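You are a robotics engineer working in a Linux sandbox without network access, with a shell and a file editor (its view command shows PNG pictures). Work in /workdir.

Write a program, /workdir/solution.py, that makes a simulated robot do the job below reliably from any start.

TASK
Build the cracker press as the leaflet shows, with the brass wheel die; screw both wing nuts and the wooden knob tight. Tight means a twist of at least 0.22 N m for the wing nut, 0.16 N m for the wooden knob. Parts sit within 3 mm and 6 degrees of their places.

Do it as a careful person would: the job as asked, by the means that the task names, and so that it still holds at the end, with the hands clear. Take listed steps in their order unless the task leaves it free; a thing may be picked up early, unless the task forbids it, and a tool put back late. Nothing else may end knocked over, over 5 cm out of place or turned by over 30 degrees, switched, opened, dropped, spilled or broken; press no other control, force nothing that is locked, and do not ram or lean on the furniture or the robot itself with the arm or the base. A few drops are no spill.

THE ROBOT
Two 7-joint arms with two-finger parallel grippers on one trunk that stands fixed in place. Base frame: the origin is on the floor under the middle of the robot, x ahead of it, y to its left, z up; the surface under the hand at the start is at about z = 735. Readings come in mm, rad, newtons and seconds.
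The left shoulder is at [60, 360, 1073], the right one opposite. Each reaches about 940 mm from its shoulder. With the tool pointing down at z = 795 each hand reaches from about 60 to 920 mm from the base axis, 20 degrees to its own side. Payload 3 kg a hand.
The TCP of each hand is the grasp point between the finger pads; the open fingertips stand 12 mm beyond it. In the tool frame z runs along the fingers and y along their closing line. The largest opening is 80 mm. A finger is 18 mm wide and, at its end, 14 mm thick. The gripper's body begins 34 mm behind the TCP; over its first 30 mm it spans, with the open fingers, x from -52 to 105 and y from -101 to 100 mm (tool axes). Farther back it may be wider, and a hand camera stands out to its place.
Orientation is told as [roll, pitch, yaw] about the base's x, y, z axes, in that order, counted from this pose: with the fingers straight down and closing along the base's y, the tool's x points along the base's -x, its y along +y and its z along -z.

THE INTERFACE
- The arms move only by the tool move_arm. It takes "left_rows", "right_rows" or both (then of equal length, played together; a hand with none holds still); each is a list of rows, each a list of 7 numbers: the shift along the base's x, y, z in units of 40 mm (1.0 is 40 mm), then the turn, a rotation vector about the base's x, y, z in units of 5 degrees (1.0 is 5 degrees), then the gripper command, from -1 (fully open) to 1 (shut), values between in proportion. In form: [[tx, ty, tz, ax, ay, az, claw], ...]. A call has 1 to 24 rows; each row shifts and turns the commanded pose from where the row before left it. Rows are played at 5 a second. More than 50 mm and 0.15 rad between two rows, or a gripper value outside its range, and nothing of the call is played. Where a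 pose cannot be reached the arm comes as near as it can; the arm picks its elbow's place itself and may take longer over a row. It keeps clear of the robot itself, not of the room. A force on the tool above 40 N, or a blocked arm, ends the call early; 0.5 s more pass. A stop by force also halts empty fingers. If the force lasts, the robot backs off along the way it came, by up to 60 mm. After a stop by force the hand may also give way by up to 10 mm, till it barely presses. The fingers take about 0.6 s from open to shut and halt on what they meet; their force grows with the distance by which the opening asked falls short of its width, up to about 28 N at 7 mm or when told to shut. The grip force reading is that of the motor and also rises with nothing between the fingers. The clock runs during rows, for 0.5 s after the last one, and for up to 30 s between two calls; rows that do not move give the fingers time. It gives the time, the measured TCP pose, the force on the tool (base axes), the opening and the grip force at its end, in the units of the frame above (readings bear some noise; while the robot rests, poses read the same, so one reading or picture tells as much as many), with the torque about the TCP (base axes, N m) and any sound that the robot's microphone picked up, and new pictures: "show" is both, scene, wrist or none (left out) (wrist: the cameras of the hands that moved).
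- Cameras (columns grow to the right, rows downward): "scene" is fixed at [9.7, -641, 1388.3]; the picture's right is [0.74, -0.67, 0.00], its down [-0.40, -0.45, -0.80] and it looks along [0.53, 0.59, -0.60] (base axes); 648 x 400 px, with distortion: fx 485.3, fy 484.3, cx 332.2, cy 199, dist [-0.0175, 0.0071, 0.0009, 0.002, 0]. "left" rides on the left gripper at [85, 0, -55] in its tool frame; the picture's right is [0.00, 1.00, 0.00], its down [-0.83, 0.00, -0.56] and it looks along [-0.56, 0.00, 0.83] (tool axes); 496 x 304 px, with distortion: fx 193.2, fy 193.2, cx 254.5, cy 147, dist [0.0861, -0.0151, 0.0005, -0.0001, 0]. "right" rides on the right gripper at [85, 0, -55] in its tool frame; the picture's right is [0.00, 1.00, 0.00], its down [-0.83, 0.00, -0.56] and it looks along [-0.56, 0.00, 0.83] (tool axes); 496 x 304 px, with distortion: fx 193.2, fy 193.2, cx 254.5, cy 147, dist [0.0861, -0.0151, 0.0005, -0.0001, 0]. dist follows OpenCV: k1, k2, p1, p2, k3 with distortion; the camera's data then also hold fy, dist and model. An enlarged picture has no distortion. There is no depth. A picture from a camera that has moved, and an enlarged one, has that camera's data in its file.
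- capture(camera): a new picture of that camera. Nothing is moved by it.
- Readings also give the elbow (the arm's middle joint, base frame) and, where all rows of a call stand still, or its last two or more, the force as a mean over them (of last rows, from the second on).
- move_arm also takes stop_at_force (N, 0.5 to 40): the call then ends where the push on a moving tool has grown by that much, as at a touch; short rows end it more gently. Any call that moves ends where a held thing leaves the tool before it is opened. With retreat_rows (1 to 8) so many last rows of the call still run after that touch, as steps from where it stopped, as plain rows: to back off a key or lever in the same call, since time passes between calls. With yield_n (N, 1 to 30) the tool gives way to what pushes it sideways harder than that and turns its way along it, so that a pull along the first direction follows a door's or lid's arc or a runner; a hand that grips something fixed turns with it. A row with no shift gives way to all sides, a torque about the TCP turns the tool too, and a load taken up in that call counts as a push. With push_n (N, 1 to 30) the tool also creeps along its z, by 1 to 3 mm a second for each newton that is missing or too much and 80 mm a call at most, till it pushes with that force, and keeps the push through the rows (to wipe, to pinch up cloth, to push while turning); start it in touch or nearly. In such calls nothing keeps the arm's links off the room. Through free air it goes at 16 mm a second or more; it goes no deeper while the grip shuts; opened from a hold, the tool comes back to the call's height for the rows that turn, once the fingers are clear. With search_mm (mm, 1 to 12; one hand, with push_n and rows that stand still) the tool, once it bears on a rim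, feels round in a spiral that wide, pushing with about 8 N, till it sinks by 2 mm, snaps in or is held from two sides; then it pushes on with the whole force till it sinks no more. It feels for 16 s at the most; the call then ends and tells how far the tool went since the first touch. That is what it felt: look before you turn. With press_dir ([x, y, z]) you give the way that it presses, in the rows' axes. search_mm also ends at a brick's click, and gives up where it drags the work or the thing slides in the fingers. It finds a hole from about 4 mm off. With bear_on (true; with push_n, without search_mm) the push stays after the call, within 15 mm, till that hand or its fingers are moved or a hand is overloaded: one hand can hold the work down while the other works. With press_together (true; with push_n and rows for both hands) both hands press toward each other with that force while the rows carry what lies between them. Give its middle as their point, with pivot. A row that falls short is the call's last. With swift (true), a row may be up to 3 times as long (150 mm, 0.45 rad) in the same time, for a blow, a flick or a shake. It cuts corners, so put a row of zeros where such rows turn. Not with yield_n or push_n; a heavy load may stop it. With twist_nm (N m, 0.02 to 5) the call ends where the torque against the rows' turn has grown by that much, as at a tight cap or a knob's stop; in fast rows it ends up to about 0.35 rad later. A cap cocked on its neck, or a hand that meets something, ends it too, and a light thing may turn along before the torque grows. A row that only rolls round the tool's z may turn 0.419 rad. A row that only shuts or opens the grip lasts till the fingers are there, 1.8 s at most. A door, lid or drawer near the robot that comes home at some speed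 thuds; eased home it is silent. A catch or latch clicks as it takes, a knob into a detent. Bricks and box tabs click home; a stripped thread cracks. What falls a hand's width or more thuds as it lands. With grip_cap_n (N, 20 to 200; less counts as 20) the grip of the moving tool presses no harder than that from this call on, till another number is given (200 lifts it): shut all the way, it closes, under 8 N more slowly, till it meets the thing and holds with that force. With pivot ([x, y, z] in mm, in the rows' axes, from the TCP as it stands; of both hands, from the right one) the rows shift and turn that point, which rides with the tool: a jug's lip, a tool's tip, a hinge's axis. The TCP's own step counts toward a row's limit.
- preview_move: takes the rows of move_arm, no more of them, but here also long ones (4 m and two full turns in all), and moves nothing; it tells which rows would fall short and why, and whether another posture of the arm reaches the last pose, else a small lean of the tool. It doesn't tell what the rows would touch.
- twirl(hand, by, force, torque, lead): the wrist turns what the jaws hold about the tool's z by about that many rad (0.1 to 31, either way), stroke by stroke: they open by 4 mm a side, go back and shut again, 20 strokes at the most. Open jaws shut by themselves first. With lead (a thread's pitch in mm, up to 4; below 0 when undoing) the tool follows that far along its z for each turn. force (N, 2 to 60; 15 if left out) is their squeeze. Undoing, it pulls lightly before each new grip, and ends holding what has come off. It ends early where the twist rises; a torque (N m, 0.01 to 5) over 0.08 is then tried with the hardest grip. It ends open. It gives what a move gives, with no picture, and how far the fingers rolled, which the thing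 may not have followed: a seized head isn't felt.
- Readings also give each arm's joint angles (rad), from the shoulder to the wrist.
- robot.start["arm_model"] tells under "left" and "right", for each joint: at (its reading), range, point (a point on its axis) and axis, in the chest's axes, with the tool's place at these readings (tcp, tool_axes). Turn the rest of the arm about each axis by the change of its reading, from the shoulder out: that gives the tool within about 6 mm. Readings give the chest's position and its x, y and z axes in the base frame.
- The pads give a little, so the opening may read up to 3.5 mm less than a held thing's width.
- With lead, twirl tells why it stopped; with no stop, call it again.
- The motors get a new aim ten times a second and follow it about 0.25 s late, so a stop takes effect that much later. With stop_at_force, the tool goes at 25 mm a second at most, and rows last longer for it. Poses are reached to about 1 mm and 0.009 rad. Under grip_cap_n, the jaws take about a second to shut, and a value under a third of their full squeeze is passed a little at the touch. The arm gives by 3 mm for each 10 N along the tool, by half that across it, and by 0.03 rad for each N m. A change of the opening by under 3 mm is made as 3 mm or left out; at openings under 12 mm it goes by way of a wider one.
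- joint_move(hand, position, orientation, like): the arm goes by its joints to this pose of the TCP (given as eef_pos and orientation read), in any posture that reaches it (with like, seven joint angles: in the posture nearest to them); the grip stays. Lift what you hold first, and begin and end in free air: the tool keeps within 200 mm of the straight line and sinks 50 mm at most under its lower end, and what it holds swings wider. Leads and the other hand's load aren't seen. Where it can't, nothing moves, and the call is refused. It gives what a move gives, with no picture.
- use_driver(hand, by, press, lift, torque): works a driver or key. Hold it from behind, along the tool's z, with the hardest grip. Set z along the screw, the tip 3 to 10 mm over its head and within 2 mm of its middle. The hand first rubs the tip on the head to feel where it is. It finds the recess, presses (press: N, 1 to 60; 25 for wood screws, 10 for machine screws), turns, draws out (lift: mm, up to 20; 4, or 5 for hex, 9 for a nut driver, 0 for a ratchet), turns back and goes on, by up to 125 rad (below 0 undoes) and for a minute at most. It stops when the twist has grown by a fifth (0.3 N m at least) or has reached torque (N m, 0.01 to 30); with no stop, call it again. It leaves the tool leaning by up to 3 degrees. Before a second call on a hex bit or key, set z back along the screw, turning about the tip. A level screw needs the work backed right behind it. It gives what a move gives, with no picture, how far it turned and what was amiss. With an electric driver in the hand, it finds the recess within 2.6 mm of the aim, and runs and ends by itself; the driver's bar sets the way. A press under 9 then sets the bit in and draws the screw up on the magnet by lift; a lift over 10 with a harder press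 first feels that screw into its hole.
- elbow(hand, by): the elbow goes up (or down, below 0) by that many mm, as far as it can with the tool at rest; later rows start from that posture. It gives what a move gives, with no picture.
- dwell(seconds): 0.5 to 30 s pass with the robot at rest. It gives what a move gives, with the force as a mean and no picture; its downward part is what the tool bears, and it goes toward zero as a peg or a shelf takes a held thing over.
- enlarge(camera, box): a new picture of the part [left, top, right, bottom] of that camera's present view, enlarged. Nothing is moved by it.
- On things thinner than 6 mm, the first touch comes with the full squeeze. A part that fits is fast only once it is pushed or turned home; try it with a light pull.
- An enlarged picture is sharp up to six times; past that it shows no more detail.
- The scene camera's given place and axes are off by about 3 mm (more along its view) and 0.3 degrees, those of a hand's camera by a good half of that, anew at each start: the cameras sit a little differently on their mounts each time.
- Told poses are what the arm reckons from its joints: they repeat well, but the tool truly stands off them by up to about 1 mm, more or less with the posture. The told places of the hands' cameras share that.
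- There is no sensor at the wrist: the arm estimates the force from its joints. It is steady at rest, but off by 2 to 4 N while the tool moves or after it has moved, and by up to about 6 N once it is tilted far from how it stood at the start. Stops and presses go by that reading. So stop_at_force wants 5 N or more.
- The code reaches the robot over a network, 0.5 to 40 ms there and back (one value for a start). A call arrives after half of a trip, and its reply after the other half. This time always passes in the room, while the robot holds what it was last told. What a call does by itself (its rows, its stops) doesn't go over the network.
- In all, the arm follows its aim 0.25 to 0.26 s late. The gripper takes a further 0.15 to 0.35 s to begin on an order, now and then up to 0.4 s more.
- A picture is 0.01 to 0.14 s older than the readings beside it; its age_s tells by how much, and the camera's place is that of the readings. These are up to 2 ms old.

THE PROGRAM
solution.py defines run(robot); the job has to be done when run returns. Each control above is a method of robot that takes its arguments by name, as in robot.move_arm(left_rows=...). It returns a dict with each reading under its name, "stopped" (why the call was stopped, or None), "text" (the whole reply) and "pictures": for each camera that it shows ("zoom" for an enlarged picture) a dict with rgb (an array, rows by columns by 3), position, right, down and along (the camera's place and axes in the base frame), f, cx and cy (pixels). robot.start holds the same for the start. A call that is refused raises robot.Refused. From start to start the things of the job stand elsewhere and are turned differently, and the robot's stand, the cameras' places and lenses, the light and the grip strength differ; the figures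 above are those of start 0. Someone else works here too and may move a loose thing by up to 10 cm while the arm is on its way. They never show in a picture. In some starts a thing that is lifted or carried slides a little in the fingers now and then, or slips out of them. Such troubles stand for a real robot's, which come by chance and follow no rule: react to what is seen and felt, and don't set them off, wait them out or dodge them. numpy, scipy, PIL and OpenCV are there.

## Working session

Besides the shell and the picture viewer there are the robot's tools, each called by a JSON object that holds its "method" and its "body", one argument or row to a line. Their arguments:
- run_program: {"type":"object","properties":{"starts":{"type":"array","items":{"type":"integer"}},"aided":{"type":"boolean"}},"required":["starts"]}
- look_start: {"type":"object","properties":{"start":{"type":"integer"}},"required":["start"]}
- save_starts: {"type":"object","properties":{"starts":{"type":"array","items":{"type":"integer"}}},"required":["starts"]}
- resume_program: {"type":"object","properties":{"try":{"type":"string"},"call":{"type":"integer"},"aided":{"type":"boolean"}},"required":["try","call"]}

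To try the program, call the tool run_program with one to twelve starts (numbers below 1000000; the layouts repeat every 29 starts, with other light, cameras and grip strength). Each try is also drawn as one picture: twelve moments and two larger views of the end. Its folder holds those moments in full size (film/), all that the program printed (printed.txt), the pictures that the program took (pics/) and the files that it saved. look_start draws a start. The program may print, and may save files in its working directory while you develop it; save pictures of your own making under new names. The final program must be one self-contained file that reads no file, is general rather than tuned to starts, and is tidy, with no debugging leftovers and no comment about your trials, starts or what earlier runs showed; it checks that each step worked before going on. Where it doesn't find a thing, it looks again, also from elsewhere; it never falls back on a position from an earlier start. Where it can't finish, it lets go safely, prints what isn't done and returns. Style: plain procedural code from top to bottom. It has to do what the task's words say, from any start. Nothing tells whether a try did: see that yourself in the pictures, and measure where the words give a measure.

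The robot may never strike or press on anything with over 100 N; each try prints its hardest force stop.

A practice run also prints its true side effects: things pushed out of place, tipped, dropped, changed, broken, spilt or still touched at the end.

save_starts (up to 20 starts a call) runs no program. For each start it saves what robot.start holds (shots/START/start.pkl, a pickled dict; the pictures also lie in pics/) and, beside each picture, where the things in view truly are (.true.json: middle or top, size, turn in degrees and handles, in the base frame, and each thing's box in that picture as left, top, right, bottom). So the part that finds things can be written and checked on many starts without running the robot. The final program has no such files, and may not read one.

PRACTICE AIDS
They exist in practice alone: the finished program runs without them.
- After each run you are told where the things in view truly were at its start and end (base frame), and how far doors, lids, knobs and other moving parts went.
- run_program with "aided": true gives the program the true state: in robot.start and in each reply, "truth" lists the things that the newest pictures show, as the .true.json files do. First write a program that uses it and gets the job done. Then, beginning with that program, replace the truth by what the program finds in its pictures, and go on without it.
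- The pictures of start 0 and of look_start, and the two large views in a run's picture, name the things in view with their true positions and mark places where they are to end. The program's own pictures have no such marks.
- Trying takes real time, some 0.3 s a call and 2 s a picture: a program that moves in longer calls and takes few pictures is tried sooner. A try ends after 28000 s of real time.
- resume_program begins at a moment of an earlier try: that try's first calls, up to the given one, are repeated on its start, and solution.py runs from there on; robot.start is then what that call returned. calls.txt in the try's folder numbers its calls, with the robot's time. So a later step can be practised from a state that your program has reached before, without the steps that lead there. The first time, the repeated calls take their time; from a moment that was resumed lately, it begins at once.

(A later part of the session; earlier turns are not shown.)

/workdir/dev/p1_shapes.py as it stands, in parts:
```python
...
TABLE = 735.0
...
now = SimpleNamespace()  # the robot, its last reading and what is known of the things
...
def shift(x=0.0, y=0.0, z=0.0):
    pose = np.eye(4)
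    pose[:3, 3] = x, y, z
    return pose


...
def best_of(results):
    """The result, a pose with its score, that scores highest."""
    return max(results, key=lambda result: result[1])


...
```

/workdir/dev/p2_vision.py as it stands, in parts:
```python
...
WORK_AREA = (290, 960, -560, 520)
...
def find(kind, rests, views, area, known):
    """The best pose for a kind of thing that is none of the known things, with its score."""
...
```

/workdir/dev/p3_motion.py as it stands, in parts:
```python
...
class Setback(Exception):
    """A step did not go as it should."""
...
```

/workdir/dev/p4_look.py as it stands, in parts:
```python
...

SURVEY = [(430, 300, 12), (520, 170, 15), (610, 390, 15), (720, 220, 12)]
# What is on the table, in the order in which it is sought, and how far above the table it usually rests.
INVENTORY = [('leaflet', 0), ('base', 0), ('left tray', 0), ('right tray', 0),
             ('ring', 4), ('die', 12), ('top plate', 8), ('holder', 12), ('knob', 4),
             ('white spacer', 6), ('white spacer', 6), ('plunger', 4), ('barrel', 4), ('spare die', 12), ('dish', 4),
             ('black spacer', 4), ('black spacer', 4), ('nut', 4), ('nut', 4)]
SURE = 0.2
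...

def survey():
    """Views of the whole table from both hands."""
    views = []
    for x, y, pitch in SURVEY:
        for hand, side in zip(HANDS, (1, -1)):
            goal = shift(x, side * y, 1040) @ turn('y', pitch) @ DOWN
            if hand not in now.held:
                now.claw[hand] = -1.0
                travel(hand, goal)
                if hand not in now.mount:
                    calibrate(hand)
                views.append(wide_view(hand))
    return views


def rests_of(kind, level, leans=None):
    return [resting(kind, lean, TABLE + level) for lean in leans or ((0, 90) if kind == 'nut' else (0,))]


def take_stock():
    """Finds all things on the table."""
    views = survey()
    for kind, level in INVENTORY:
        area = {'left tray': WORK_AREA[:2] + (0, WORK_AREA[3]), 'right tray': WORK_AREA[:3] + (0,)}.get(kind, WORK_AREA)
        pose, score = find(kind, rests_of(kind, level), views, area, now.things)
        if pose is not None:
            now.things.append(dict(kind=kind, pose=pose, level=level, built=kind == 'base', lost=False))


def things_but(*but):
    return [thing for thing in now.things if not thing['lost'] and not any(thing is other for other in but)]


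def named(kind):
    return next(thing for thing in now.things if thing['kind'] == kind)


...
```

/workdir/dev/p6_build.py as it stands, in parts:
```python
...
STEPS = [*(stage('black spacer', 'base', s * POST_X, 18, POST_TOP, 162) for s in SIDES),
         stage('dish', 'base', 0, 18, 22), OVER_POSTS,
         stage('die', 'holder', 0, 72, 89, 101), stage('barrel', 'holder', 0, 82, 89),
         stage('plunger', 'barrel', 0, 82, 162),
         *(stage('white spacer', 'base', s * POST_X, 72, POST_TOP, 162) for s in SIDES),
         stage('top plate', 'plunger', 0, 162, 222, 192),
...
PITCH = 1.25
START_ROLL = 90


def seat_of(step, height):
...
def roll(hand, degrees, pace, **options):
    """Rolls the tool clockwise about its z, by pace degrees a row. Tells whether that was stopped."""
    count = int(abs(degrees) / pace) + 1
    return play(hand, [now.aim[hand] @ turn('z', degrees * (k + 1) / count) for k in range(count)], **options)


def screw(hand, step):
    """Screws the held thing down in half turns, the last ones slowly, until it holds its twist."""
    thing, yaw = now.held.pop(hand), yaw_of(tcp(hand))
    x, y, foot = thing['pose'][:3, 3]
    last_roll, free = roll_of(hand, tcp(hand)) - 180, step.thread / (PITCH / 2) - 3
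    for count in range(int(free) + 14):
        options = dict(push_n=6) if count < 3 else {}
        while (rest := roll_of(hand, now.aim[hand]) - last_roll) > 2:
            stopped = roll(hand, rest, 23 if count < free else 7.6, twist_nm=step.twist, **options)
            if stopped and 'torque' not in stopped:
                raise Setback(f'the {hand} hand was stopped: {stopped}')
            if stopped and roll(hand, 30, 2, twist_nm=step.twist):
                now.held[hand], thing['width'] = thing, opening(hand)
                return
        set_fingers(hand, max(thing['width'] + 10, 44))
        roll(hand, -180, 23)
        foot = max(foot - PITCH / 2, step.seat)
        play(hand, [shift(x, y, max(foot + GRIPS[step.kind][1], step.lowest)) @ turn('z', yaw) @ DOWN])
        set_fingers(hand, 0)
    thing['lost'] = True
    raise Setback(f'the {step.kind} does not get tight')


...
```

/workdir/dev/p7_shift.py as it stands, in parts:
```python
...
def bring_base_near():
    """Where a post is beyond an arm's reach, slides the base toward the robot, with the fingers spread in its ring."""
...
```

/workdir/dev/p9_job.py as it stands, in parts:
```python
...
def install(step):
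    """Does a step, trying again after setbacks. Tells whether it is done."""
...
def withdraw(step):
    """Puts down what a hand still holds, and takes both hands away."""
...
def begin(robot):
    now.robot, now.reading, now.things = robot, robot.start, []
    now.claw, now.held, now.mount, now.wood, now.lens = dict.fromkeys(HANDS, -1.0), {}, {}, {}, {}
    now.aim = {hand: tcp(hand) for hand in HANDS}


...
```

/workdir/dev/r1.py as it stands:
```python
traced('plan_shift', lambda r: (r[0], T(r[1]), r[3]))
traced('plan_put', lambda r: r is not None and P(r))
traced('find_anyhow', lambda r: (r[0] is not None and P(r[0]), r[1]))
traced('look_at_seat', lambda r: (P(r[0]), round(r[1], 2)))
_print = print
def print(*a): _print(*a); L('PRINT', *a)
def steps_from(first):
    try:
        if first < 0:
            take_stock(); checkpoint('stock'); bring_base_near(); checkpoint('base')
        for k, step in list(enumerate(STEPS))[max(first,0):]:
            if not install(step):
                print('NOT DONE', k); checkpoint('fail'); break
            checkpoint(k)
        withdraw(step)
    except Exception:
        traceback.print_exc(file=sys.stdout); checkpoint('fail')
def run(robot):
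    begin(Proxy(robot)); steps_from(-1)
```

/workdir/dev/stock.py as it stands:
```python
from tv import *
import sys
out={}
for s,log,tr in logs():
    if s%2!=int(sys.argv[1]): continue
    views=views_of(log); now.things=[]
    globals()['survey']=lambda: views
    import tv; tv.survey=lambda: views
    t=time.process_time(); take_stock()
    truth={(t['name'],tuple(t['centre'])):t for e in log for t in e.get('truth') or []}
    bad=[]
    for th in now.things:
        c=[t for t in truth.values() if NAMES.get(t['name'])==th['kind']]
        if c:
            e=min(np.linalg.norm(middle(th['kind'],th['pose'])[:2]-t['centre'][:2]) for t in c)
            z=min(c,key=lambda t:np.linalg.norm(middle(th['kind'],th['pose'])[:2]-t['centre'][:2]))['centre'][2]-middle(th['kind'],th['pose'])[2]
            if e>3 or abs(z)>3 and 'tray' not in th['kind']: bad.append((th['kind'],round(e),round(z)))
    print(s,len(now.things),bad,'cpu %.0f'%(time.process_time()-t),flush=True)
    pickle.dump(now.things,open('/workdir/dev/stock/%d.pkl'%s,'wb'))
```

```bash
cd /workdir/dev; grep -h "\] find " ../runs/01[56]_*/log.txt | awk '$1=="[18" || $1=="[20" || $1=="[21" || $1=="[22" || $1=="[19" || $1=="[23"|| $1=="[24"' | sed -E 's/.*find ([a-z ]+) \(.* s([0-9.]+)/\1:\2/' | sort | awk -F: '{a[$1]=a[$1]" "$2} END{for(k in a) print k, a[k]}'; head -30 ../runs/016_start16/log.txt | cut -c1-150
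```

```text
barrel  0.25 0.36 0.54 0.55
dish  0.16 0.53 0.61 0.62 0.62
nut  0.38 0.41 0.44 0.49 0.51 0.57 0.60 0.63
base  0.68 0.71 0.71 0.73
die  0.68 0.70 0.76 0.78
top plate  0.49 0.76 0.79 0.80
ring  0.74 0.75 0.84 0.85
white spacer  0.55 0.56 0.56 0.64 0.64 0.65 0.65 0.66
leaflet  0.62 0.63 0.64 0.64
right tray  0.42 0.44 0.46 0.51
plunger  0.50 0.50 0.58 0.59
left tray  0.39 0.40 0.49 0.51
knob  0.30 0.48 0.61 0.62
holder  0.54 0.58 0.66 0.66
black spacer  0.47 0.52 0.52 0.59 0.60 0.60 0.63 0.66
spare die  0.55 0.63 0.66 0.66
[1 1s]    mv l 4 (429.9 299.9 1040.5 y-0.2 t11.9) w79.9 F [-1.5 -0.4  1.2] Mz0.03 q7 6   
[3 1s] fit#0 fingers [1] (-4.7 0.3 -0.5 h0.0 t0.0) moved [-1.7  0.3 -0.5] s0.50 
[3 1s] fit#1 fingers [1] (2.4 0.2 -0.5 h0.0 t0.0) moved [ 2.4  0.2 -0.5] s0.96 
[3 1s] fit#2 fingers [1] (2.4 0.2 -0.5 h0.0 t0.0) moved [-0.6  0.2 -0.5] s0.96 
[5 3s]    mv r 5 (430.4 -300.2 1040.0 y0.0 t11.9) w79.9 F [1.5 1.1 1.6] Mz0.02 q7 7   
[7 3s] fit#3 fingers [3] (-0.1 -0.3 -1.1 h-0.0 t0.0) moved [ 2.9 -0.3 -1.1] s0.96 
[7 3s] fit#4 fingers [3] (-0.1 -0.3 -1.1 h-0.0 t0.0) moved [-0.1 -0.3 -1.1] s0.96 
[7 3s] fit#5 fingers [3] (-0.1 -0.3 -1.1 h-0.0 t0.0) moved [-3.1 -0.3 -1.1] s0.96 
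[9 5s]    mv l 6 (519.6 169.7 1039.4 y-0.1 t14.8) w79.9 F [ 0.1 -1.5  0.7] Mz-0.06 q7 19   
[11 7s]    mv r 6 (520.9 -170.1 1040.0 y-0.1 t15.2) w79.9 F [ 1.9 -1.  -0.5] Mz-0.04 q7 19   
[13 9s]    mv l 8 (609.7 390.1 1040.2 y-0.1 t15.1) w79.9 F [ 1.  -2.3  0.6] Mz-0.12 q7 -3   
[15 11s]    mv r 8 (609.6 -391.3 1040.0 y-0.0 t15.0) w79.9 F [-1.1 -0.2  0.2] Mz-0.03 q7 -3   
[17 13s]    mv l 8 (719.7 219.9 1039.8 y0.1 t12.2) w79.9 F [-0.2 -0.3 -0.1] Mz0.00 q7 12   
[19 16s]    mv r 8 (720.0 -220.0 1040.1 y0.2 t12.0) w79.9 F [ 1.4 -0.2 -0.7] Mz-0.03 q7 12   
[20 16s] find leaflet (718.4 -53.5 741.5 h-4.8 t0.0) s0.63
[20 16s] find base (475.4 9.1 735.0 h165.9 t0.0) s0.71
[20 16s] find left tray (508.4 289.3 734.9 h-94.9 t0.0) s0.40
[20 16s] find right tray (493.6 -285.4 734.9 h-74.7 t0.0) s0.46
[20 16s] find ring (443.1 -395.2 741.0 h-0.0 t0.0) s0.84
[20 16s] find die (475.2 -290.2 746.2 h0.0 t0.0) s0.68
[20 16s] find top plate (682.9 294.9 741.3 h154.0 t5.2) s0.80
[20 16s] find holder (492.6 326.1 749.2 h85.2 t0.7) s0.58
[20 16s] find knob (566.3 -376.1 741.0 h0.0 t0.0) s0.62
[20 16s] find white spacer (606.8 196.1 741.0 h-0.0 t0.0) s0.66
[20 16s] find white spacer (547.0 200.9 741.0 h-0.0 t0.0) s0.64
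[20 16s] find plunger (569.8 -291.3 741.1 h64.8 t0.0) s0.50
[20 16s] find barrel (552.6 -191.9 741.0 h0.0 t0.0) s0.54
[20 16s] find spare die (455.1 -214.7 746.2 h-0.0 t0.0) s0.66
[20 16s] find dish (400.3 266.1 747.1 h0.0 t0.0) s0.53
[20 16s] find black spacer (493.1 428.1 735.0 h-0.0 t0.0) s0.52
```

```bash
cd /workdir/dev; cat > ed.py <<'EOF'
def sub(f,a,b,n=1):
    s=open(f).read(); assert s.count(a)>=1,(f,a); assert n==0 or s.count(a)==n,(f,a,s.count(a)); open(f,'w').write(s.replace(a,b))
def between(f,a,b,new):
    s=open(f).read(); i=s.index(a); j=s.index(b,i) if b else len(s); open(f,'w').write(s[:i]+new+s[j:])
EOF
python - <<'EOF'
from ed import *
sub('p4_look.py','''SURVEY = [(430, 300, 12), (520, 170, 15), (610, 390, 15), (720, 220, 12)]
''','''# Where the left hand looks from, and its pitch; the right hand mirrors it.
SURVEY = [(430, 300, 12), (520, 170, 15), (610, 390, 15), (720, 220, 12)]
SECOND_SURVEY = [(720, 380, 12), (640, 170, 12), (540, 380, 10), (400, 180, 8)]
''')
sub('p4_look.py','def survey():','def survey(places):')
sub('p4_look.py','in SURVEY:','in places:')
between('p4_look.py','def take_stock','def things_but','''def take_stock():
    """Finds all things on the table, looking again from elsewhere if one is not plain to see."""
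    views, more = survey(SURVEY), []
    for kind, level in INVENTORY:
        area = {'left tray': WORK_AREA[:2] + (0, WORK_AREA[3]), 'right tray': WORK_AREA[:3] + (0,)}.get(kind, WORK_AREA)
        rests = rests_of(kind, level)
        pose, score = find(kind, rests, views, area, things_but())
        if score < 0.33:
            more = more or survey(SECOND_SURVEY)
            pose, score = best_of([find(kind, rests, some, area, things_but()) for some in (views + more, more)])
        if score < SURE and kind in ('base', 'left tray', 'right tray'):
            raise Setback(f'the {kind} is not to be found')
        now.things.append(dict(kind=kind, pose=shift(550, 0, TABLE) if pose is None else pose, level=level,
                               built=kind == 'base', lost=score < SURE / 2))


''')
sub('p8_seek.py','survey()','survey(SURVEY)')
sub('p6_build.py','''        screw(hand, step)
    let_go''','''        screw(hand, step)
    if step.kind == 'knob':
        roll(hand, -ROD_PLAY, 2)
    let_go''')
sub('p6_build.py','''START_ROLL = 90
''','''START_ROLL = 90
ROD_PLAY = 8  # degrees by which the knob takes the square rod along in its hole
''')
between('p9_job.py','def run(',None,'''def run(robot):
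    begin(robot)
    to_do = list(STEPS)
    try:
        take_stock()
        bring_base_near()
        while to_do and install(to_do[0]):
            del to_do[0]
    except (Setback, robot.Refused) as trouble:
        print(f'Cannot begin: {trouble}')
    withdraw((to_do or STEPS)[0])
    print('Not done: ' + ', '.join(step.kind for step in to_do) if to_do else 'The press is built.')
''')
sub('stock.py','lambda: views','lambda p: views',0)
EOF
./build.sh r1.py
```

```text
(no output)
```

{"method": "run_program", "body": {
  "starts": [1,3,4,5],
  "aided": true
}}

```text
start 1: the program ran to its end; ended at 420 s after 262 calls; force stops 0; side effects: none; picture: runs/026_start1/film.png
truly, at the start (base frame, mm): press base middle [517.0, -72.0, 830.0], turned 35.0 degrees; steel drip dish middle [470.0, 115.0, 750.0], turned -90.0 degrees; short black spacer middle [395.0, 271.0, 758.0], turned -25.0 degrees; long white spacer middle [600.0, 105.0, 786.0], turned -90.0 degrees; short black spacer middle [444.0, 229.0, 764.0], turned 96.0 degrees; long white spacer middle [660.0, 105.0, 786.0], turned -90.0 degrees; die holder middle [535.0, 225.0, 761.0], turned -90.0 degrees; red top plate middle [711.0, 218.0, 749.0], turned 28.0 degrees; brass wheel die middle [531.0, -372.0, 752.0], turned -98.0 degrees; press barrel middle [617.0, -294.0, 781.0], turned 16.0 degrees; plunger middle [428.0, -430.0, 811.0], turned -70.0 degrees; blue stop ring middle [588.0, -453.0, 748.0], turned 43.0 degrees; wing nut middle [428.0, -203.0, 743.0], turned -50.0 degrees; wing nut middle [469.0, -344.0, 749.0], turned 161.0 degrees; wooden knob middle [518.0, -468.0, 761.0], turned -113.0 degrees; steel ribbon die middle [542.0, -294.0, 752.0], turned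 -98.0 degrees
truly, at the end (base frame, mm): press base middle [517.0, -72.0, 830.0], turned 35.0 degrees; steel drip dish middle [516.0, -73.0, 762.0], turned -84.0 degrees; short black spacer middle [471.0, -105.0, 776.0], turned -58.0 degrees; long white spacer middle [600.0, 105.0, 786.0], turned -90.0 degrees; short black spacer middle [563.0, -41.0, 776.0], turned 72.0 degrees; long white spacer middle [660.0, 105.0, 786.0], turned -90.0 degrees; die holder middle [517.0, -72.0, 811.0], turned -145.0 degrees; red top plate middle [711.0, 218.0, 749.0], turned 28.0 degrees; press barrel middle [516.0, -72.0, 857.0], turned 42.0 degrees; plunger middle [516.0, -72.0, 887.0], turned -55.0 degrees; blue stop ring middle [588.0, -453.0, 748.0], turned 43.0 degrees; wing nut middle [428.0, -203.0, 743.0], turned -50.0 degrees; wing nut middle [472.0, -345.0, 750.0], turned 161.0 degrees; wooden knob middle [518.0, -468.0, 761.0], turned -113.0 degrees; press fittings tray middle [551.0, -374.0, 741.0], turned -98.0 degrees; steel ribbon die middle [542.0, -294.0, 752.0], turned -98.0 degrees
plunger: the plunger is not on its seat
plunger: the plunger is not where it was
plunger: the fingers did not close on the plunger
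plunger: the fingers did not close on the plunger
plunger: the fingers did not close on the plunger
plunger: the fingers did not close on the plunger
plunger: the fingers did not close on the plunger
NOT DONE 6

start 3: the program ran to its end; ended at 375 s after 238 calls; force stops 0; side effects: none; picture: runs/026_start3/film.png
truly, at the start (base frame, mm): press base middle [663.0, -17.0, 830.0], turned 3.0 degrees; steel drip dish middle [573.0, 211.0, 750.0], turned -89.0 degrees; short black spacer middle [731.0, 391.0, 764.0], turned 179.0 degrees; long white spacer middle [703.0, 203.0, 786.0], turned -89.0 degrees; short black spacer middle [701.0, 321.0, 764.0], turned 145.0 degrees; long white spacer middle [763.0, 204.0, 786.0], turned -89.0 degrees; die holder middle [636.0, 322.0, 761.0], turned -89.0 degrees; red top plate middle [786.0, 323.0, 750.0], turned 90.0 degrees; brass wheel die middle [625.0, -270.0, 752.0], turned -81.0 degrees; press barrel middle [688.0, -208.0, 781.0], turned -5.0 degrees; plunger middle [721.0, -288.0, 811.0], turned -103.0 degrees; blue stop ring middle [560.0, -356.0, 748.0], turned -81.0 degrees; wing nut middle [506.0, -179.0, 749.0], turned -109.0 degrees; wing nut middle [534.0, -250.0, 749.0], turned 78.0 degrees; wooden knob middle [685.0, -368.0, 761.0], turned 102.0 degrees; steel ribbon die middle [613.0, -193.0, 752.0], turned -81.0 degrees
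truly, at the end (base frame, mm): press base middle [663.0, -17.0, 830.0], turned 3.0 degrees; steel drip dish middle [662.0, -16.0, 762.0], turned -61.0 degrees; short black spacer middle [719.0, -14.0, 776.0], turned 147.0 degrees; long white spacer middle [703.0, 203.0, 786.0], turned -89.0 degrees; short black spacer middle [607.0, -21.0, 776.0], turned 108.0 degrees; long white spacer middle [763.0, 204.0, 786.0], turned -89.0 degrees; die holder middle [663.0, -17.0, 811.0], turned 3.0 degrees; red top plate middle [786.0, 323.0, 750.0], turned 90.0 degrees; press barrel middle [662.0, -17.0, 857.0], turned -17.0 degrees; plunger middle [662.0, -17.0, 887.0], turned -85.0 degrees; blue stop ring middle [560.0, -356.0, 748.0], turned -81.0 degrees; wing nut middle [506.0, -177.0, 749.0], turned -109.0 degrees; wing nut middle [534.0, -248.0, 749.0], turned 78.0 degrees; wooden knob middle [685.0, -368.0, 761.0], turned 102.0 degrees; press parts tray middle [656.0, 287.0, 747.0], turned -89.0 degrees; press fittings tray middle [645.0, -267.0, 741.0], turned -81.0 degrees
plunger: the plunger is not where it was
plunger: the plunger is not on its seat
plunger: there is no way to take the plunger
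plunger: there is no way to take the plunger
plunger: there is no way to take the plunger
plunger: there is no way to take the plunger
plunger: there is no way to take the plunger
NOT DONE 6

start 4: the program ran to its end; ended at 373 s after 265 calls; force stops 0; side effects: none; picture: runs/026_start4/film.png
truly, at the start (base frame, mm): press base middle [649.0, 79.0, 830.0], turned -11.0 degrees; steel drip dish middle [613.0, 252.0, 750.0], turned -59.0 degrees; short black spacer middle [544.0, 405.0, 758.0], turned 140.0 degrees; long white spacer middle [767.0, 250.0, 786.0], turned -89.0 degrees; short black spacer middle [626.0, 353.0, 764.0], turned -89.0 degrees; long white spacer middle [827.0, 250.0, 786.0], turned -89.0 degrees; die holder middle [700.0, 369.0, 761.0], turned -89.0 degrees; red top plate middle [862.0, 365.0, 751.0], turned -161.0 degrees; brass wheel die middle [648.0, -245.0, 752.0], turned -108.0 degrees; press barrel middle [587.0, -319.0, 781.0], turned 106.0 degrees; plunger middle [742.0, -280.0, 811.0], turned -108.0 degrees; blue stop ring middle [701.0, -326.0, 748.0], turned -172.0 degrees; wing nut middle [700.0, -95.0, 743.0], turned 113.0 degrees; wing nut middle [566.0, -234.0, 749.0], turned -150.0 degrees; wooden knob middle [579.0, -164.0, 761.0], turned -90.0 degrees; steel ribbon die middle [672.0, -171.0, 752.0], turned -108.0 degrees
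truly, at the end (base frame, mm): press base middle [640.0, 71.0, 830.0], turned -10.0 degrees; steel drip dish middle [641.0, 72.0, 762.0], turned -44.0 degrees; short black spacer middle [695.0, 61.0, 776.0], turned 110.0 degrees; long white spacer middle [767.0, 250.0, 786.0], turned -89.0 degrees; short black spacer middle [585.0, 81.0, 776.0], turned -128.0 degrees; long white spacer middle [827.0, 250.0, 786.0], turned -89.0 degrees; die holder middle [641.0, 71.0, 811.0], turned -10.0 degrees; red top plate middle [861.0, 365.0, 751.0], turned -161.0 degrees; press barrel middle [641.0, 71.0, 857.0], turned 180.0 degrees; plunger middle [641.0, 70.0, 887.0], turned -100.0 degrees; blue stop ring middle [701.0, -326.0, 748.0], turned -172.0 degrees; wing nut middle [700.0, -95.0, 743.0], turned 113.0 degrees; wing nut middle [563.0, -236.0, 750.0], turned -150.0 degrees; wooden knob middle [579.0, -164.0, 761.0], turned -90.0 degrees; press fittings tray middle [667.0, -251.0, 741.0], turned -108.0 degrees; steel ribbon die middle [672.0, -171.0, 752.0], turned -108.0 degrees
plunger: the plunger is not on its seat
plunger: the plunger is not where it was
plunger: row 1 steps farther than a row can; nothing moved
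plunger: row 1 steps farther than a row can; nothing moved
plunger: row 1 steps farther than a row can; nothing moved
plunger: row 1 steps farther than a row can; nothing moved
plunger: row 1 steps farther than a row can; nothing moved
NOT DONE 6

start 5: the program ran to its end; ended at 124 s after 77 calls; force stops 0; side effects: none; picture: runs/026_start5/film.png
truly, at the start (base frame, mm): press base middle [587.0, 99.0, 830.0], turned -148.0 degrees; steel drip dish middle [579.0, 259.0, 750.0], turned -53.0 degrees; short black spacer middle [445.0, 448.0, 758.0], turned -88.0 degrees; long white spacer middle [650.0, 255.0, 786.0], turned -90.0 degrees; short black spacer middle [515.0, 256.0, 764.0], turned 71.0 degrees; long white spacer middle [710.0, 255.0, 786.0], turned -90.0 degrees; die holder middle [784.0, 368.0, 753.0], turned 112.0 degrees; red top plate middle [685.0, 375.0, 755.0], turned -90.0 degrees; brass wheel die middle [547.0, -231.0, 752.0], turned -111.0 degrees; press barrel middle [667.0, -197.0, 781.0], turned -111.0 degrees; plunger middle [609.0, -256.0, 811.0], turned -24.0 degrees; blue stop ring middle [475.0, -160.0, 748.0], turned -66.0 degrees; wing nut middle [491.0, -90.0, 749.0], turned 65.0 degrees; wing nut middle [607.0, -328.0, 749.0], turned -145.0 degrees; wooden knob middle [506.0, -299.0, 761.0], turned -114.0 degrees; steel ribbon die middle [575.0, -158.0, 752.0], turned -111.0 degrees
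truly, at the end (base frame, mm): press base middle [587.0, 99.0, 830.0], turned -148.0 degrees; steel drip dish middle [542.0, 309.0, 750.0], turned -59.0 degrees; short black spacer middle [539.0, 70.0, 776.0], turned -139.0 degrees; long white spacer middle [650.0, 255.0, 786.0], turned -90.0 degrees; short black spacer middle [635.0, 128.0, 776.0], turned 62.0 degrees; long white spacer middle [710.0, 255.0, 786.0], turned -90.0 degrees; die holder middle [784.0, 368.0, 753.0], turned 112.0 degrees; red top plate middle [685.0, 375.0, 755.0], turned -90.0 degrees; brass wheel die middle [547.0, -231.0, 752.0], turned -111.0 degrees; press barrel middle [667.0, -197.0, 781.0], turned -111.0 degrees; plunger middle [609.0, -256.0, 811.0], turned -24.0 degrees; blue stop ring middle [475.0, -160.0, 748.0], turned -66.0 degrees; wing nut middle [491.0, -90.0, 749.0], turned 65.0 degrees; wing nut middle [607.0, -328.0, 749.0], turned -145.0 degrees; wooden knob middle [506.0, -299.0, 761.0], turned -114.0 degrees; press parts tray middle [605.0, 340.0, 747.0], turned -90.0 degrees
dish: the dish is not where it was
Traceback (most recent call last):
  File "solution.py", line 1550, in steps_from
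    if not install(step):
           ~~~~~~~^^^^^^
  File "solution.py", line 1436, in install
    recover(step)
    ~~~~~~~^^^^^^
  File "solution.py", line 1402, in recover
    seek(thing, step)
    ~~~~^^^^^^^^^^^^^
  File "solution.py", line 1385, in seek
    pose, score = find_anyhow(thing, step, views)
                  ~~~~~~~~~~~^^^^^^^^^^^^^^^^^^^^
  File "solution.py", line 1531, in g
    t = time.process_time(); r = f(*a, **k); L(name, *[x for x in a if isinstance(x, str)], '->', show(r), 'cpu %.1f' % (time.process_time() - t)); return r
                                 ~^^^^^^^^^
  File "solution.py", line 1374, in find_anyhow
    found = [find(kind, rests_of(kind, 3, leans), views, WORK_AREA, known)]
             ~~~~^^^^^^^^^^^^^^^^^^^^^^^^^^^^^^^^^^^^^^^^^^^^^^^^^^^^^^^^^
  File "solution.py", line 1525, in find
    try: r = _find(kind, *a)
             ~~~~~^^^^^^^^^^
  File "solution.py", line 530, in find
    lists = [candidates(SHAPES[kind], rest, views, area, taken, 12) for rest in rests]
             ~~~~~~~~~~^^^^^^^^^^^^^^^^^^^^^^^^^^^^^^^^^^^^^^^^^^^^
  File "solution.py", line 475, in candidates
    yaws = np.arange(first, last + 1, np.clip(400 / np.abs(points[:, :2]).max(), 2, 30))
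                                                    ~~~~~~~~~~~~~~~~~~~~~~~~~^^
ValueError: zero-size array to reduction operation maximum which has no identity
```

```bash
cd /workdir/runs; for s in 1 3 4; do echo "== $s"; grep -E "look_at_seat|PRINT|checkpoint" 026_start$s/log.txt | cut -c1-130 | head -24; done; grep -B8 -A3 "plunger is not on its seat" 026_start1/log.txt | cut -c1-170; grep -B14 -A1 -m1 "not where it was" 026_start3/log.txt | cut -c1-170;  grep -B22 -A1 -m1 "not where it was" 026_start5/log.txt | cut -c1-170
```

```text
== 1
[20 18s] ==== checkpoint stock real 72
[20 18s] ==== checkpoint base real 72
[43 77s] look_at_seat -> ('(470.4 -104.1 753.0 h-35.1 t0.0)', np.float64(0.87)) cpu 0.0
[43 77s] ==== checkpoint 0 real 137
[65 106s] look_at_seat -> ('(562.2 -40.5 753.0 h-20.7 t0.0)', np.float64(0.89)) cpu 0.0
[65 106s] ==== checkpoint 1 real 192
[88 142s] look_at_seat -> ('(517.3 -72.9 753.9 h5.2 t0.0)', np.float64(0.85)) cpu 0.0
[88 142s] ==== checkpoint 2 real 255
[112 180s] look_at_seat -> ('(516.5 -71.6 798.9 h35.0 t0.0)', np.float64(0.82)) cpu 0.0
[112 180s] ==== checkpoint 3 real 315
[135 213s] look_at_seat -> ('(517.7 -72.1 806.2 h55.1 t0.0)', np.float64(0.56)) cpu 0.0
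[135 213s] ==== checkpoint 4 real 366
[158 244s] look_at_seat -> ('(517.4 -71.6 816.9 h25.1 t0.0)', np.float64(0.59)) cpu 0.0
[158 244s] ==== checkpoint 5 real 421
[180 275s] look_at_seat -> ('(517.2 -72.2 817.2 h30.6 t0.0)', np.float64(0.0)) cpu 0.0
[180 275s] PRINT plunger: the plunger is not on its seat
[192 298s] PRINT plunger: the plunger is not where it was
[225 363s] PRINT plunger: the fingers did not close on the plunger
[234 376s] PRINT plunger: the fingers did not close on the plunger
[243 389s] PRINT plunger: the fingers did not close on the plunger
[252 402s] PRINT plunger: the fingers did not close on the plunger
[261 415s] PRINT plunger: the fingers did not close on the plunger
[261 415s] PRINT NOT DONE 6
[261 415s] ==== checkpoint fail real 639
== 3
[36 47s] ==== checkpoint stock real 99
[36 47s] ==== checkpoint base real 99
[59 104s] look_at_seat -> ('(608.1 -20.3 753.1 h-37.2 t0.0)', np.float64(0.89)) cpu 0.0
[59 104s] ==== checkpoint 0 real 172
[81 135s] look_at_seat -> ('(719.9 -12.9 753.0 h-32.7 t0.0)', np.float64(0.87)) cpu 0.0
[81 135s] ==== checkpoint 1 real 227
[103 164s] look_at_seat -> ('(662.3 -15.5 753.2 h27.9 t0.0)', np.float64(0.76)) cpu 0.0
[103 164s] ==== checkpoint 2 real 272
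[126 200s] look_at_seat -> ('(663.5 -15.4 799.2 h-177.1 t0.0)', np.float64(0.71)) cpu 0.0
[126 200s] ==== checkpoint 3 real 334
[149 235s] look_at_seat -> ('(664.4 -16.6 806.0 h37.8 t0.0)', np.float64(0.53)) cpu 0.0
[149 235s] ==== checkpoint 4 real 382
[173 264s] look_at_seat -> ('(662.7 -17.8 816.4 h-12.2 t0.0)', np.float64(0.34)) cpu 0.0
[173 264s] ==== checkpoint 5 real 429
[177 268s] PRINT plunger: the plunger is not where it was
[212 318s] look_at_seat -> ('(662.1 -18.1 817.0 h1.9 t0.0)', np.float64(0.0)) cpu 0.0
[212 318s] PRINT plunger: the plunger is not on its seat
[236 357s] PRINT plunger: there is no way to take the plunger
[236 357s] PRINT plunger: there is no way to take the plunger
[236 357s] PRINT plunger: there is no way to take the plunger
[236 357s] PRINT plunger: there is no way to take the plunger
[236 357s] PRINT plunger: there is no way to take the plunger
[236 357s] PRINT NOT DONE 6
[236 357s] ==== checkpoint fail real 571
== 4
[20 17s] ==== checkpoint stock real 75
[31 72s] ==== checkpoint base real 114
[54 105s] look_at_seat -> ('(695.3 61.2 753.1 h-30.3 t0.0)', np.float64(0.89)) cpu 0.0
[54 105s] ==== checkpoint 0 real 169
[76 133s] look_at_seat -> ('(585.4 80.9 753.2 h-30.5 t0.0)', np.float64(0.89)) cpu 0.0
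[76 133s] ==== checkpoint 1 real 226
[98 161s] look_at_seat -> ('(640.9 72.0 753.1 h14.5 t0.0)', np.float64(0.71)) cpu 0.0
[98 161s] ==== checkpoint 2 real 270
[121 195s] look_at_seat -> ('(641.0 71.7 799.2 h169.8 t0.0)', np.float64(0.72)) cpu 0.0
[121 195s] ==== checkpoint 3 real 331
[146 229s] look_at_seat -> ('(640.1 71.8 806.0 h114.2 t0.0)', np.float64(0.64)) cpu 0.0
[146 229s] ==== checkpoint 4 real 383
[168 257s] look_at_seat -> ('(641.2 70.9 816.7 h74.2 t0.0)', np.float64(0.79)) cpu 0.0
[168 257s] ==== checkpoint 5 real 432
[194 292s] look_at_seat -> ('(641.2 70.5 817.3 h-11.9 t0.0)', np.float64(0.0)) cpu 0.0
[194 292s] PRINT plunger: the plunger is not on its seat
[224 352s] PRINT plunger: the plunger is not where it was
[231 357s] PRINT plunger: row 1 steps farther than a row can; nothing moved
[238 361s] PRINT plunger: row 1 steps farther than a row can; nothing moved
[245 364s] PRINT plunger: row 1 steps farther than a row can; nothing moved
[252 368s] PRINT plunger: row 1 steps farther than a row can; nothing moved
[259 372s] PRINT plunger: row 1 steps farther than a row can; nothing moved
[259 372s] PRINT NOT DONE 6
[259 372s] ==== checkpoint fail real 610
[174 267s]    mv r 7 (516.6 -72.1 1025.2 y35.0 t0.3) w9.8 F [-0.1 -0.4 -1.8] Mz-0.12 q7 -2   
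[175 267s] fit#201 barrel [67, 68, 69, 70, 72] (516.1 -72.2 817.4 h25.1 t0.3) moved [-0.4 -0.   0.4] s0.64 err [-0.7  0.7  0.4] yaw 41 tilt 0
[176 268s]    mv r 2 (516.7 -72.1 1018.4 y35.0 t0.2) w9.8 F [-0.5  0.1 -1.2] Mz-0.10 q7 -2   
[177 273s]    mv r 22 (517.0 -71.8 933.9 y35.0 t0.1) w9.8 F [-1.3 -2.3  0.9] Mz0.01 q7 -0 {'stop_at_force': 12}  
[178 274s]    mv r 1 (516.7 -71.7 932.2 y35.0 t0.1) w21.8 F [-0.6 -2.  -1.9] Mz0.03 q7 -0   
[179 275s]    mv r 5 (516.6 -72.1 982.2 y35.0 t0.1) w21.8 F [-1.6 -0.6 -1.4] Mz-0.26 q7 -2   
[180 275s] fit#202 plunger [73] (517.2 -72.2 817.2 h30.6 t0.0) moved [0.6 0.2 0.2] s0.71 err [ 1.2 -0.2  0.2] yaw -55 tilt 0
[180 275s] look_at_seat -> ('(517.2 -72.2 817.2 h30.6 t0.0)', np.float64(0.0)) cpu 0.0
[180 275s] PRINT plunger: the plunger is not on its seat
[181 276s]    mv r 1 (516.6 -72.1 982.1 y35.0 t0.1) w33.9 F [-1.6 -0.7 -1.4] Mz-0.26 q7 -2   
[182 278s]    mv r 6 (515.9 -72.3 1022.0 y35.0 t0.1) w33.9 F [-0.2 -1.  -1.6] Mz-0.22 q7 -2   
[183 282s]    mv r 13 (488.0 -46.0 1020.5 y-42.8 t15.1) w80.0 F [-0.4 -0.3 -2.7] Mz-0.19 q7 66   
[170 262s]    mv r 7 (663.2 -18.2 892.0 y47.7 t0.1) w47.2 F [-1.6 -0.7  0.6] Mz0.13 q7 -15 {'stop_at_force': 12}  
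[171 263s]    mv r 1 (662.7 -17.6 891.1 y47.7 t0.2) w59.2 F [-1.1  1.1  0.2] Mz0.07 q7 -15   
[172 264s]    mv r 5 (662.3 -17.9 941.7 y47.7 t0.2) w59.2 F [ 0.   1.  -0.2] Mz0.03 q7 -15   
[173 264s] fit#152 barrel [73] (662.7 -17.8 816.4 h-12.2 t0.0) moved [-0.1 -0.3 -0.6] s0.76 err [ 0.7  0.2 -0.6] yaw -17 tilt 0
[173 264s] look_at_seat -> ('(662.7 -17.8 816.4 h-12.2 t0.0)', np.float64(0.34)) cpu 0.0
[173 264s] ==== checkpoint 5 real 429
[173 264s] plan_put right -> (718.2 -217.6 741.0 h60.0 t0.0) cpu 0.2
[173 264s] plan_shift -> ('right', '(0.0 0.0 116.0 y-0.0 t16.0)', 9.5) cpu 0.2
[174 267s]    mv r 9 (862.6 -155.3 916.3 y20.3 t15.9) w22.3 F [ 0.3 -0.8 -0.1] Mz0.03 q7 -7   
[175 267s] fit#153 plunger [74] (864.0 -153.8 739.1 h17.2 t0.0) moved [ 1.5  0.5 -1.4] s0.09 err [143.  134.2  -1.9] yaw -103 tilt 0
[175 267s] find plunger (860.3 -153.4 742.2 h17.4 t0.0) s0.05
[176 268s]    mv r 2 (862.4 -155.4 918.6 y20.4 t16.0) w22.3 F [ 0.  -0.6 -0.8] Mz-0.04 q7 -7   
[177 268s] fit#154 plunger [74, 75] (862.0 -153.0 740.7 h18.5 t0.0) moved [-0.1  1.9  0.2] s0.08 err [141.  135.   -0.3] yaw -103 tilt 0
[177 268s] fit#155 plunger [75] (862.1 -153.0 741.1 h18.0 t0.0) moved [ 0.1 -0.   0.5] s0.08 err [141.1 135.    0.1] yaw -103 tilt 0
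[177 268s] PRINT plunger: the plunger is not where it was
[178 269s]    mv r 1 (862.4 -155.3 918.5 y20.4 t16.0) w34.4 F [ 0.  -0.6 -0.7] Mz-0.03 q7 -7   
[56 96s] find dish (580.0 257.9 741.1 h-0.0 t0.0) s0.38
[58 96s] fit#72 black spacer [24, 26] (648.2 96.5 946.2 h-7.6 t0.4) moved [-0.3  0.2  0. ] s0.94 err [ 0.1 -0.5  0.1] yaw 63 tilt 1
[58 96s] fit#73 base [22, 23, 24, 25] (586.2 98.8 735.6 h31.7 t0.3) moved [-0.6 -0.3  0.6] s0.68 err [-0.7  0.2  1.1] yaw -148 tilt 0
[59 99s]    mv l 5 (633.4 129.7 981.3 y-68.5 t0.2) w17.1 F [-2.2 -0.3  1.5] Mz0.17 q7 -41   
[60 99s] fit#74 base [22, 23, 24, 25, 27] (586.2 98.6 736.0 h31.8 t0.4) moved [-0.2 -1.1  1. ] s0.73 err [-0.7  0.2  1.5] yaw -148 tilt 0
[61 100s]    mv l 2 (634.1 130.2 974.4 y-68.2 t0.1) w17.1 F [-2.3 -0.8  1. ] Mz0.07 q7 -40   
[62 105s]    mv l 20 (634.1 129.0 898.7 y-68.3 t0.2) w17.1 F [-0.5 -1.9  2. ] Mz0.10 q7 -37 {'stop_at_force': 12}  
[63 106s]    mv l 1 (633.5 130.0 897.5 y-68.3 t0.1) w29.1 F [-2.2 -0.1  1.5] Mz0.06 q7 -37   thud
[64 107s]    mv l 5 (633.5 129.7 947.7 y-68.3 t0.1) w29.1 F [-2.5 -0.4 -0.4] Mz0.12 q7 -39   
[65 107s] fit#75 black spacer [28] (634.0 127.3 753.2 h-8.2 t0.0) moved [-0.1 -2.   0.2] s0.91 err [-1.  -0.7  0.2] yaw 62 tilt 0
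[65 107s] look_at_seat -> ('(634.0 127.3 753.2 h-8.2 t0.0)', np.float64(0.91)) cpu 0.0
[65 107s] ==== checkpoint 1 real 196
[66 110s]    mv l 7 (578.1 256.9 912.8 y-50.0 t0.3) w69.7 F [-2.7 -0.1 -0.3] Mz0.15 q7 -34   
[67 110s] fit#76 dish [29] (577.4 259.2 745.5 h0.0 t0.0) moved [-0.8  2.4  4.6] s0.67 err [-1.6  0.2  4.5] yaw -53 tilt 0
[67 110s] fit#77 dish [29] (577.7 258.8 741.0 h0.0 t0.0) moved [ 0.3 -0.4  0. ] s0.59 err [-1.3 -0.2  0. ] yaw -53 tilt 0
[67 110s] fit#78 top plate [29] (684.4 374.2 748.2 h89.9 t0.2) moved [ 0.8  0.9 -0.5] s0.89 err [-0.6 -0.8 -0.8] yaw -90 tilt 0
[67 110s] fit#79 white spacer [29] (648.9 254.5 741.4 h-0.0 t0.0) moved [-1.1  1.1  0.4] s0.74 err [-1.1 -0.5  0.4] yaw -90 tilt 0
[67 110s] fit#80 white spacer [29] (649.3 254.3 741.0 h-0.0 t0.0) moved [ 0.3 -0.2  0. ] s0.74 err [-0.7 -0.7  0. ] yaw -90 tilt 0
[68 112s]    mv l 9 (578.0 256.6 797.1 y-50.0 t0.1) w69.7 F [-3.3 -0.1  0.2] Mz0.21 q7 -28   
[69 112s] fit#81 dish [29, 30] (577.7 258.7 743.0 h0.0 t0.0) moved [-0.5  2.   2.1] s0.39 err [ 35.7 -50.3   2. ] yaw -59 tilt 0
[69 112s] fit#82 dish [29, 30] (578.4 258.4 741.0 h0.0 t0.0) moved [ 0.7 -0.3 -0. ] s0.36 err [ 36.4 -50.6  -0. ] yaw -59 tilt 0
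[69 112s] fit#83 dish [30] (578.9 258.3 740.9 h0.0 t0.0) moved [ 0.5 -0.1 -0.1] s0.12 err [ 36.9 -50.7  -0.1] yaw -59 tilt 0
[69 112s] PRINT dish: the dish is not where it was
[70 114s]    mv l 1 (578.0 256.6 797.2 y-49.9 t0.1) w79.6 F [-3.3 -0.2  0.3] Mz0.21 q7 -28   
```

```bash
cd /workdir/runs; grep "\] find " 026_start3/log.txt | head -32 | cut -c1-100; grep -E "^\[(18[0-9]|19[0-9]) " 026_start3/log.txt | grep -E "find|PRINT" | cut -c1-140; echo; grep -E "^\[(19[4-9]|2[0-3][0-9]) " 026_start4/log.txt | grep -v "fit#" | cut -c1-150 | head -50
```

```text
[20 18s] find leaflet (867.0 39.9 735.6 h0.4 t0.0) s0.57
[20 18s] find base (663.0 -17.2 734.9 h3.1 t0.0) s0.61
[20 18s] find left tray (655.4 288.2 734.8 h-88.9 t0.0) s0.40
[20 18s] find right tray (644.2 -268.7 734.9 h-81.0 t0.0) s0.30
[36 47s] find right tray (643.7 -268.4 734.9 h-81.1 t0.0) s0.33
[36 47s] find right tray (643.2 -267.6 734.9 h-81.2 t0.0) s0.36
[36 47s] find ring (559.7 -356.7 741.0 h0.0 t0.0) s0.85
[36 47s] find die (625.6 -270.9 744.8 h-0.0 t0.0) s0.62
[36 47s] find top plate (787.3 324.2 743.7 h90.4 t6.1) s0.72
[36 47s] find holder (635.8 323.9 748.7 h91.1 t1.8) s0.68
[36 47s] find knob (684.2 -369.8 741.0 h0.0 t0.0) s0.48
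[36 47s] find white spacer (703.0 204.1 741.0 h-0.0 t0.0) s0.53
[36 47s] find white spacer (764.1 204.9 741.0 h0.0 t0.0) s0.45
[36 47s] find plunger (721.6 -289.2 741.1 h-11.4 t0.0) s0.38
[36 47s] find barrel (688.4 -209.3 741.0 h0.0 t0.0) s0.43
[36 47s] find spare die (612.9 -192.7 742.6 h0.0 t0.0) s0.59
[36 47s] find dish (571.8 213.1 740.9 h0.0 t0.0) s0.56
[36 47s] find black spacer (701.0 322.7 741.1 h-0.0 t0.0) s0.57
[36 47s] find black spacer (731.1 392.7 741.1 h0.0 t0.0) s0.50
[36 47s] find nut (517.1 -181.4 749.2 h-106.7 t89.9) s0.58
[36 47s] find nut (523.6 -248.5 749.3 h78.3 t90.3) s0.51
[39 77s] find dish (571.7 207.3 741.0 h0.0 t0.0) s0.29
[47 89s] find barrel (689.1 -208.0 741.0 h-0.0 t0.0) s0.38
[116 184s] find base (774.5 -8.2 735.1 h5.5 t0.0) s0.19
[129 208s] find knob (685.0 -369.6 741.0 h0.0 t0.0) s0.42
[151 237s] find plunger (862.7 -154.8 740.5 h20.3 t0.0) s0.31
[153 239s] find plunger (721.6 -289.1 741.0 h79.2 t0.0) s0.17
[175 267s] find plunger (860.3 -153.4 742.2 h17.4 t0.0) s0.05
[185 282s] find plunger (720.9 -289.0 741.0 h-2.9 t0.0) s0.58
[220 333s] find plunger (861.1 -101.9 756.5 h-179.2 t97.0) s0.32
[236 357s] find plunger (860.2 47.3 756.4 h-179.8 t97.0) s0.27
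[185 282s] find plunger (720.9 -289.0 741.0 h-2.9 t0.0) s0.58
[185 282s] find_anyhow -> ('(720.9 -289.0 741.0 h-2.9 t0.0)', np.float64(0.5786686977913322)) cpu 4.3

[194 292s] look_at_seat -> ('(641.2 70.5 817.3 h-11.9 t0.0)', np.float64(0.0)) cpu 0.0
[194 292s] PRINT plunger: the plunger is not on its seat
[195 293s]    mv r 1 (641.2 70.0 981.5 y80.4 t0.1) w33.8 F [-0.7 -0.5 -0.1] Mz0.08 q7 -33   
[196 294s]    mv r 6 (641.0 70.4 1022.0 y80.4 t0.1) w33.8 F [-0.5 -0.6 -0.1] Mz-0.09 q7 -34   
[197 298s]    mv r 16 (460.5 -429.6 1030.1 y0.3 t0.1) w33.8 F [-0.8  0.9 -0.1] Mz0.07 q7 -15   
[198 302s]    mv l 16 (648.9 109.3 1020.4 y-101.7 t15.2) w80.0 F [-0.8  0.  -0.9] Mz-0.06 q7 -65   
[200 306s]    mv l 13 (604.7 88.1 1019.9 y-26.4 t15.0) w80.0 F [ 0.  -1.   0.6] Mz-0.21 q7 1   
[202 308s]    mv l 12 (615.1 40.5 1020.3 y48.6 t14.9) w80.0 F [-1.3 -1.   0.5] Mz-0.08 q7 68   
[203 308s] find plunger (901.4 179.5 756.4 h1.6 t96.8) s0.36
[203 308s] find_anyhow -> ('(901.4 179.5 756.4 h1.6 t96.8)', np.float64(0.36096112521571655)) cpu 7.1
[204 318s]    mv l 10 (429.9 299.7 1040.0 y-0.0 t12.0) w80.0 F [-0.1 -1.1  1.3] Mz-0.18 q7 11   
[206 321s]    mv r 6 (429.9 -299.5 1040.0 y-0.0 t12.0) w80.0 F [ 0.2 -0.1 -0.7] Mz0.01 q7 1   
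[208 323s]    mv l 6 (519.7 169.5 1039.9 y0.1 t15.0) w80.0 F [-0.7 -0.5  0.2] Mz-0.19 q7 18   
[210 324s]    mv r 6 (520.4 -168.9 1040.3 y-0.3 t14.9) w80.0 F [ 0.1 -0.3  0.3] Mz0.08 q7 19   
[212 327s]    mv l 8 (610.1 390.6 1039.7 y0.0 t14.9) w80.0 F [-1.1 -1.1 -0.1] Mz0.01 q7 -5   
[214 329s]    mv r 8 (610.4 -389.8 1040.0 y-0.1 t15.0) w80.0 F [-2.  -0.1  0.6] Mz0.04 q7 0   
[216 331s]    mv l 8 (719.7 219.5 1040.0 y-0.1 t12.1) w80.0 F [ 0.1 -0.3  0.2] Mz0.00 q7 9   
[218 333s]    mv r 8 (720.3 -219.7 1040.0 y0.0 t12.1) w80.0 F [-0.6  0.   0.4] Mz0.09 q7 18   
[219 333s] find plunger (292.4 516.9 756.4 h-1.3 t96.9) s0.33
[219 333s] find_anyhow -> ('(292.4 516.9 756.4 h-1.3 t96.9)', np.float64(0.3329183836993748)) cpu 9.9
[219 333s] plan_put left -> (640.5 272.3 741.0 h30.0 t0.0) cpu 0.1
[219 333s] plan_shift -> ('left', '(-0.0 7.0 100.4 y-90.0 t52.0)', 9.5) cpu 0.4
[220 346s]    mv r 11 (459.3 -429.7 1030.4 y0.1 t0.3) w80.0 F [-1.  -0.3  1.7] Mz0.17 q7 -16   
[221 351s]    mv l 16 (307.8 408.1 915.5 y-87.5 t43.4) w22.0 F [ 0.4  0.2 -0.6] Mz-0.08 q7 -32   
[222 351s] find plunger (311.4 446.1 735.0 h56.3 t0.0) s0.27
[223 352s]    mv l 8 (303.2 409.9 887.4 y-88.4 t43.8) w22.0 F [1.3 0.8 0.9] Mz0.16 q7 -24   
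[224 352s] PRINT plunger: the plunger is not where it was
[225 354s]    mv l 1 (303.2 409.9 887.3 y-88.4 t43.8) w34.1 F [1.2 0.8 0.9] Mz0.15 q7 -24   
[226 354s]    mv l 6 (303.1 410.0 888.5 y-88.4 t43.8) w34.1 F [1.7 0.5 0.3] Mz0.16 q7 -24   
[227 356s]    mv l 11 (303.0 410.1 888.4 y-88.4 t43.8) w80.0 F [1.6 0.6 0.3] Mz0.14 q7 -24   
[229 356s]    mv l 20 (303.0 410.1 888.4 y-88.4 t43.8) w80.0 F [1.6 0.5 0.2] Mz0.15 q7 -24   
[231 357s]    mv l 24 (303.0 410.1 888.4 y-88.4 t43.8) w80.0 F [1.6 0.5 0.3] Mz0.14 q7 -24   
[231 357s] PRINT plunger: row 1 steps farther than a row can; nothing moved
[232 358s]    mv l 1 (303.0 410.1 888.4 y-88.4 t43.8) w80.0 F [1.6 0.5 0.2] Mz0.15 q7 -24   
[233 359s]    mv l 6 (303.0 410.1 888.4 y-88.4 t43.8) w80.0 F [1.6 0.5 0.2] Mz0.16 q7 -24   
[234 359s]    mv l 11 (303.0 410.1 888.4 y-88.4 t43.8) w80.0 F [1.6 0.5 0.3] Mz0.15 q7 -24   
[236 360s]    mv l 20 (303.0 410.1 888.4 y-88.4 t43.8) w80.0 F [1.6 0.5 0.3] Mz0.14 q7 -24   
[238 361s]    mv l 24 (303.0 410.1 888.4 y-88.4 t43.8) w80.0 F [1.6 0.5 0.3] Mz0.16 q7 -24   
[238 361s] PRINT plunger: row 1 steps farther than a row can; nothing moved
[239 362s]    mv l 1 (303.0 410.1 888.4 y-88.4 t43.8) w80.0 F [1.6 0.5 0.3] Mz0.14 q7 -24   
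```

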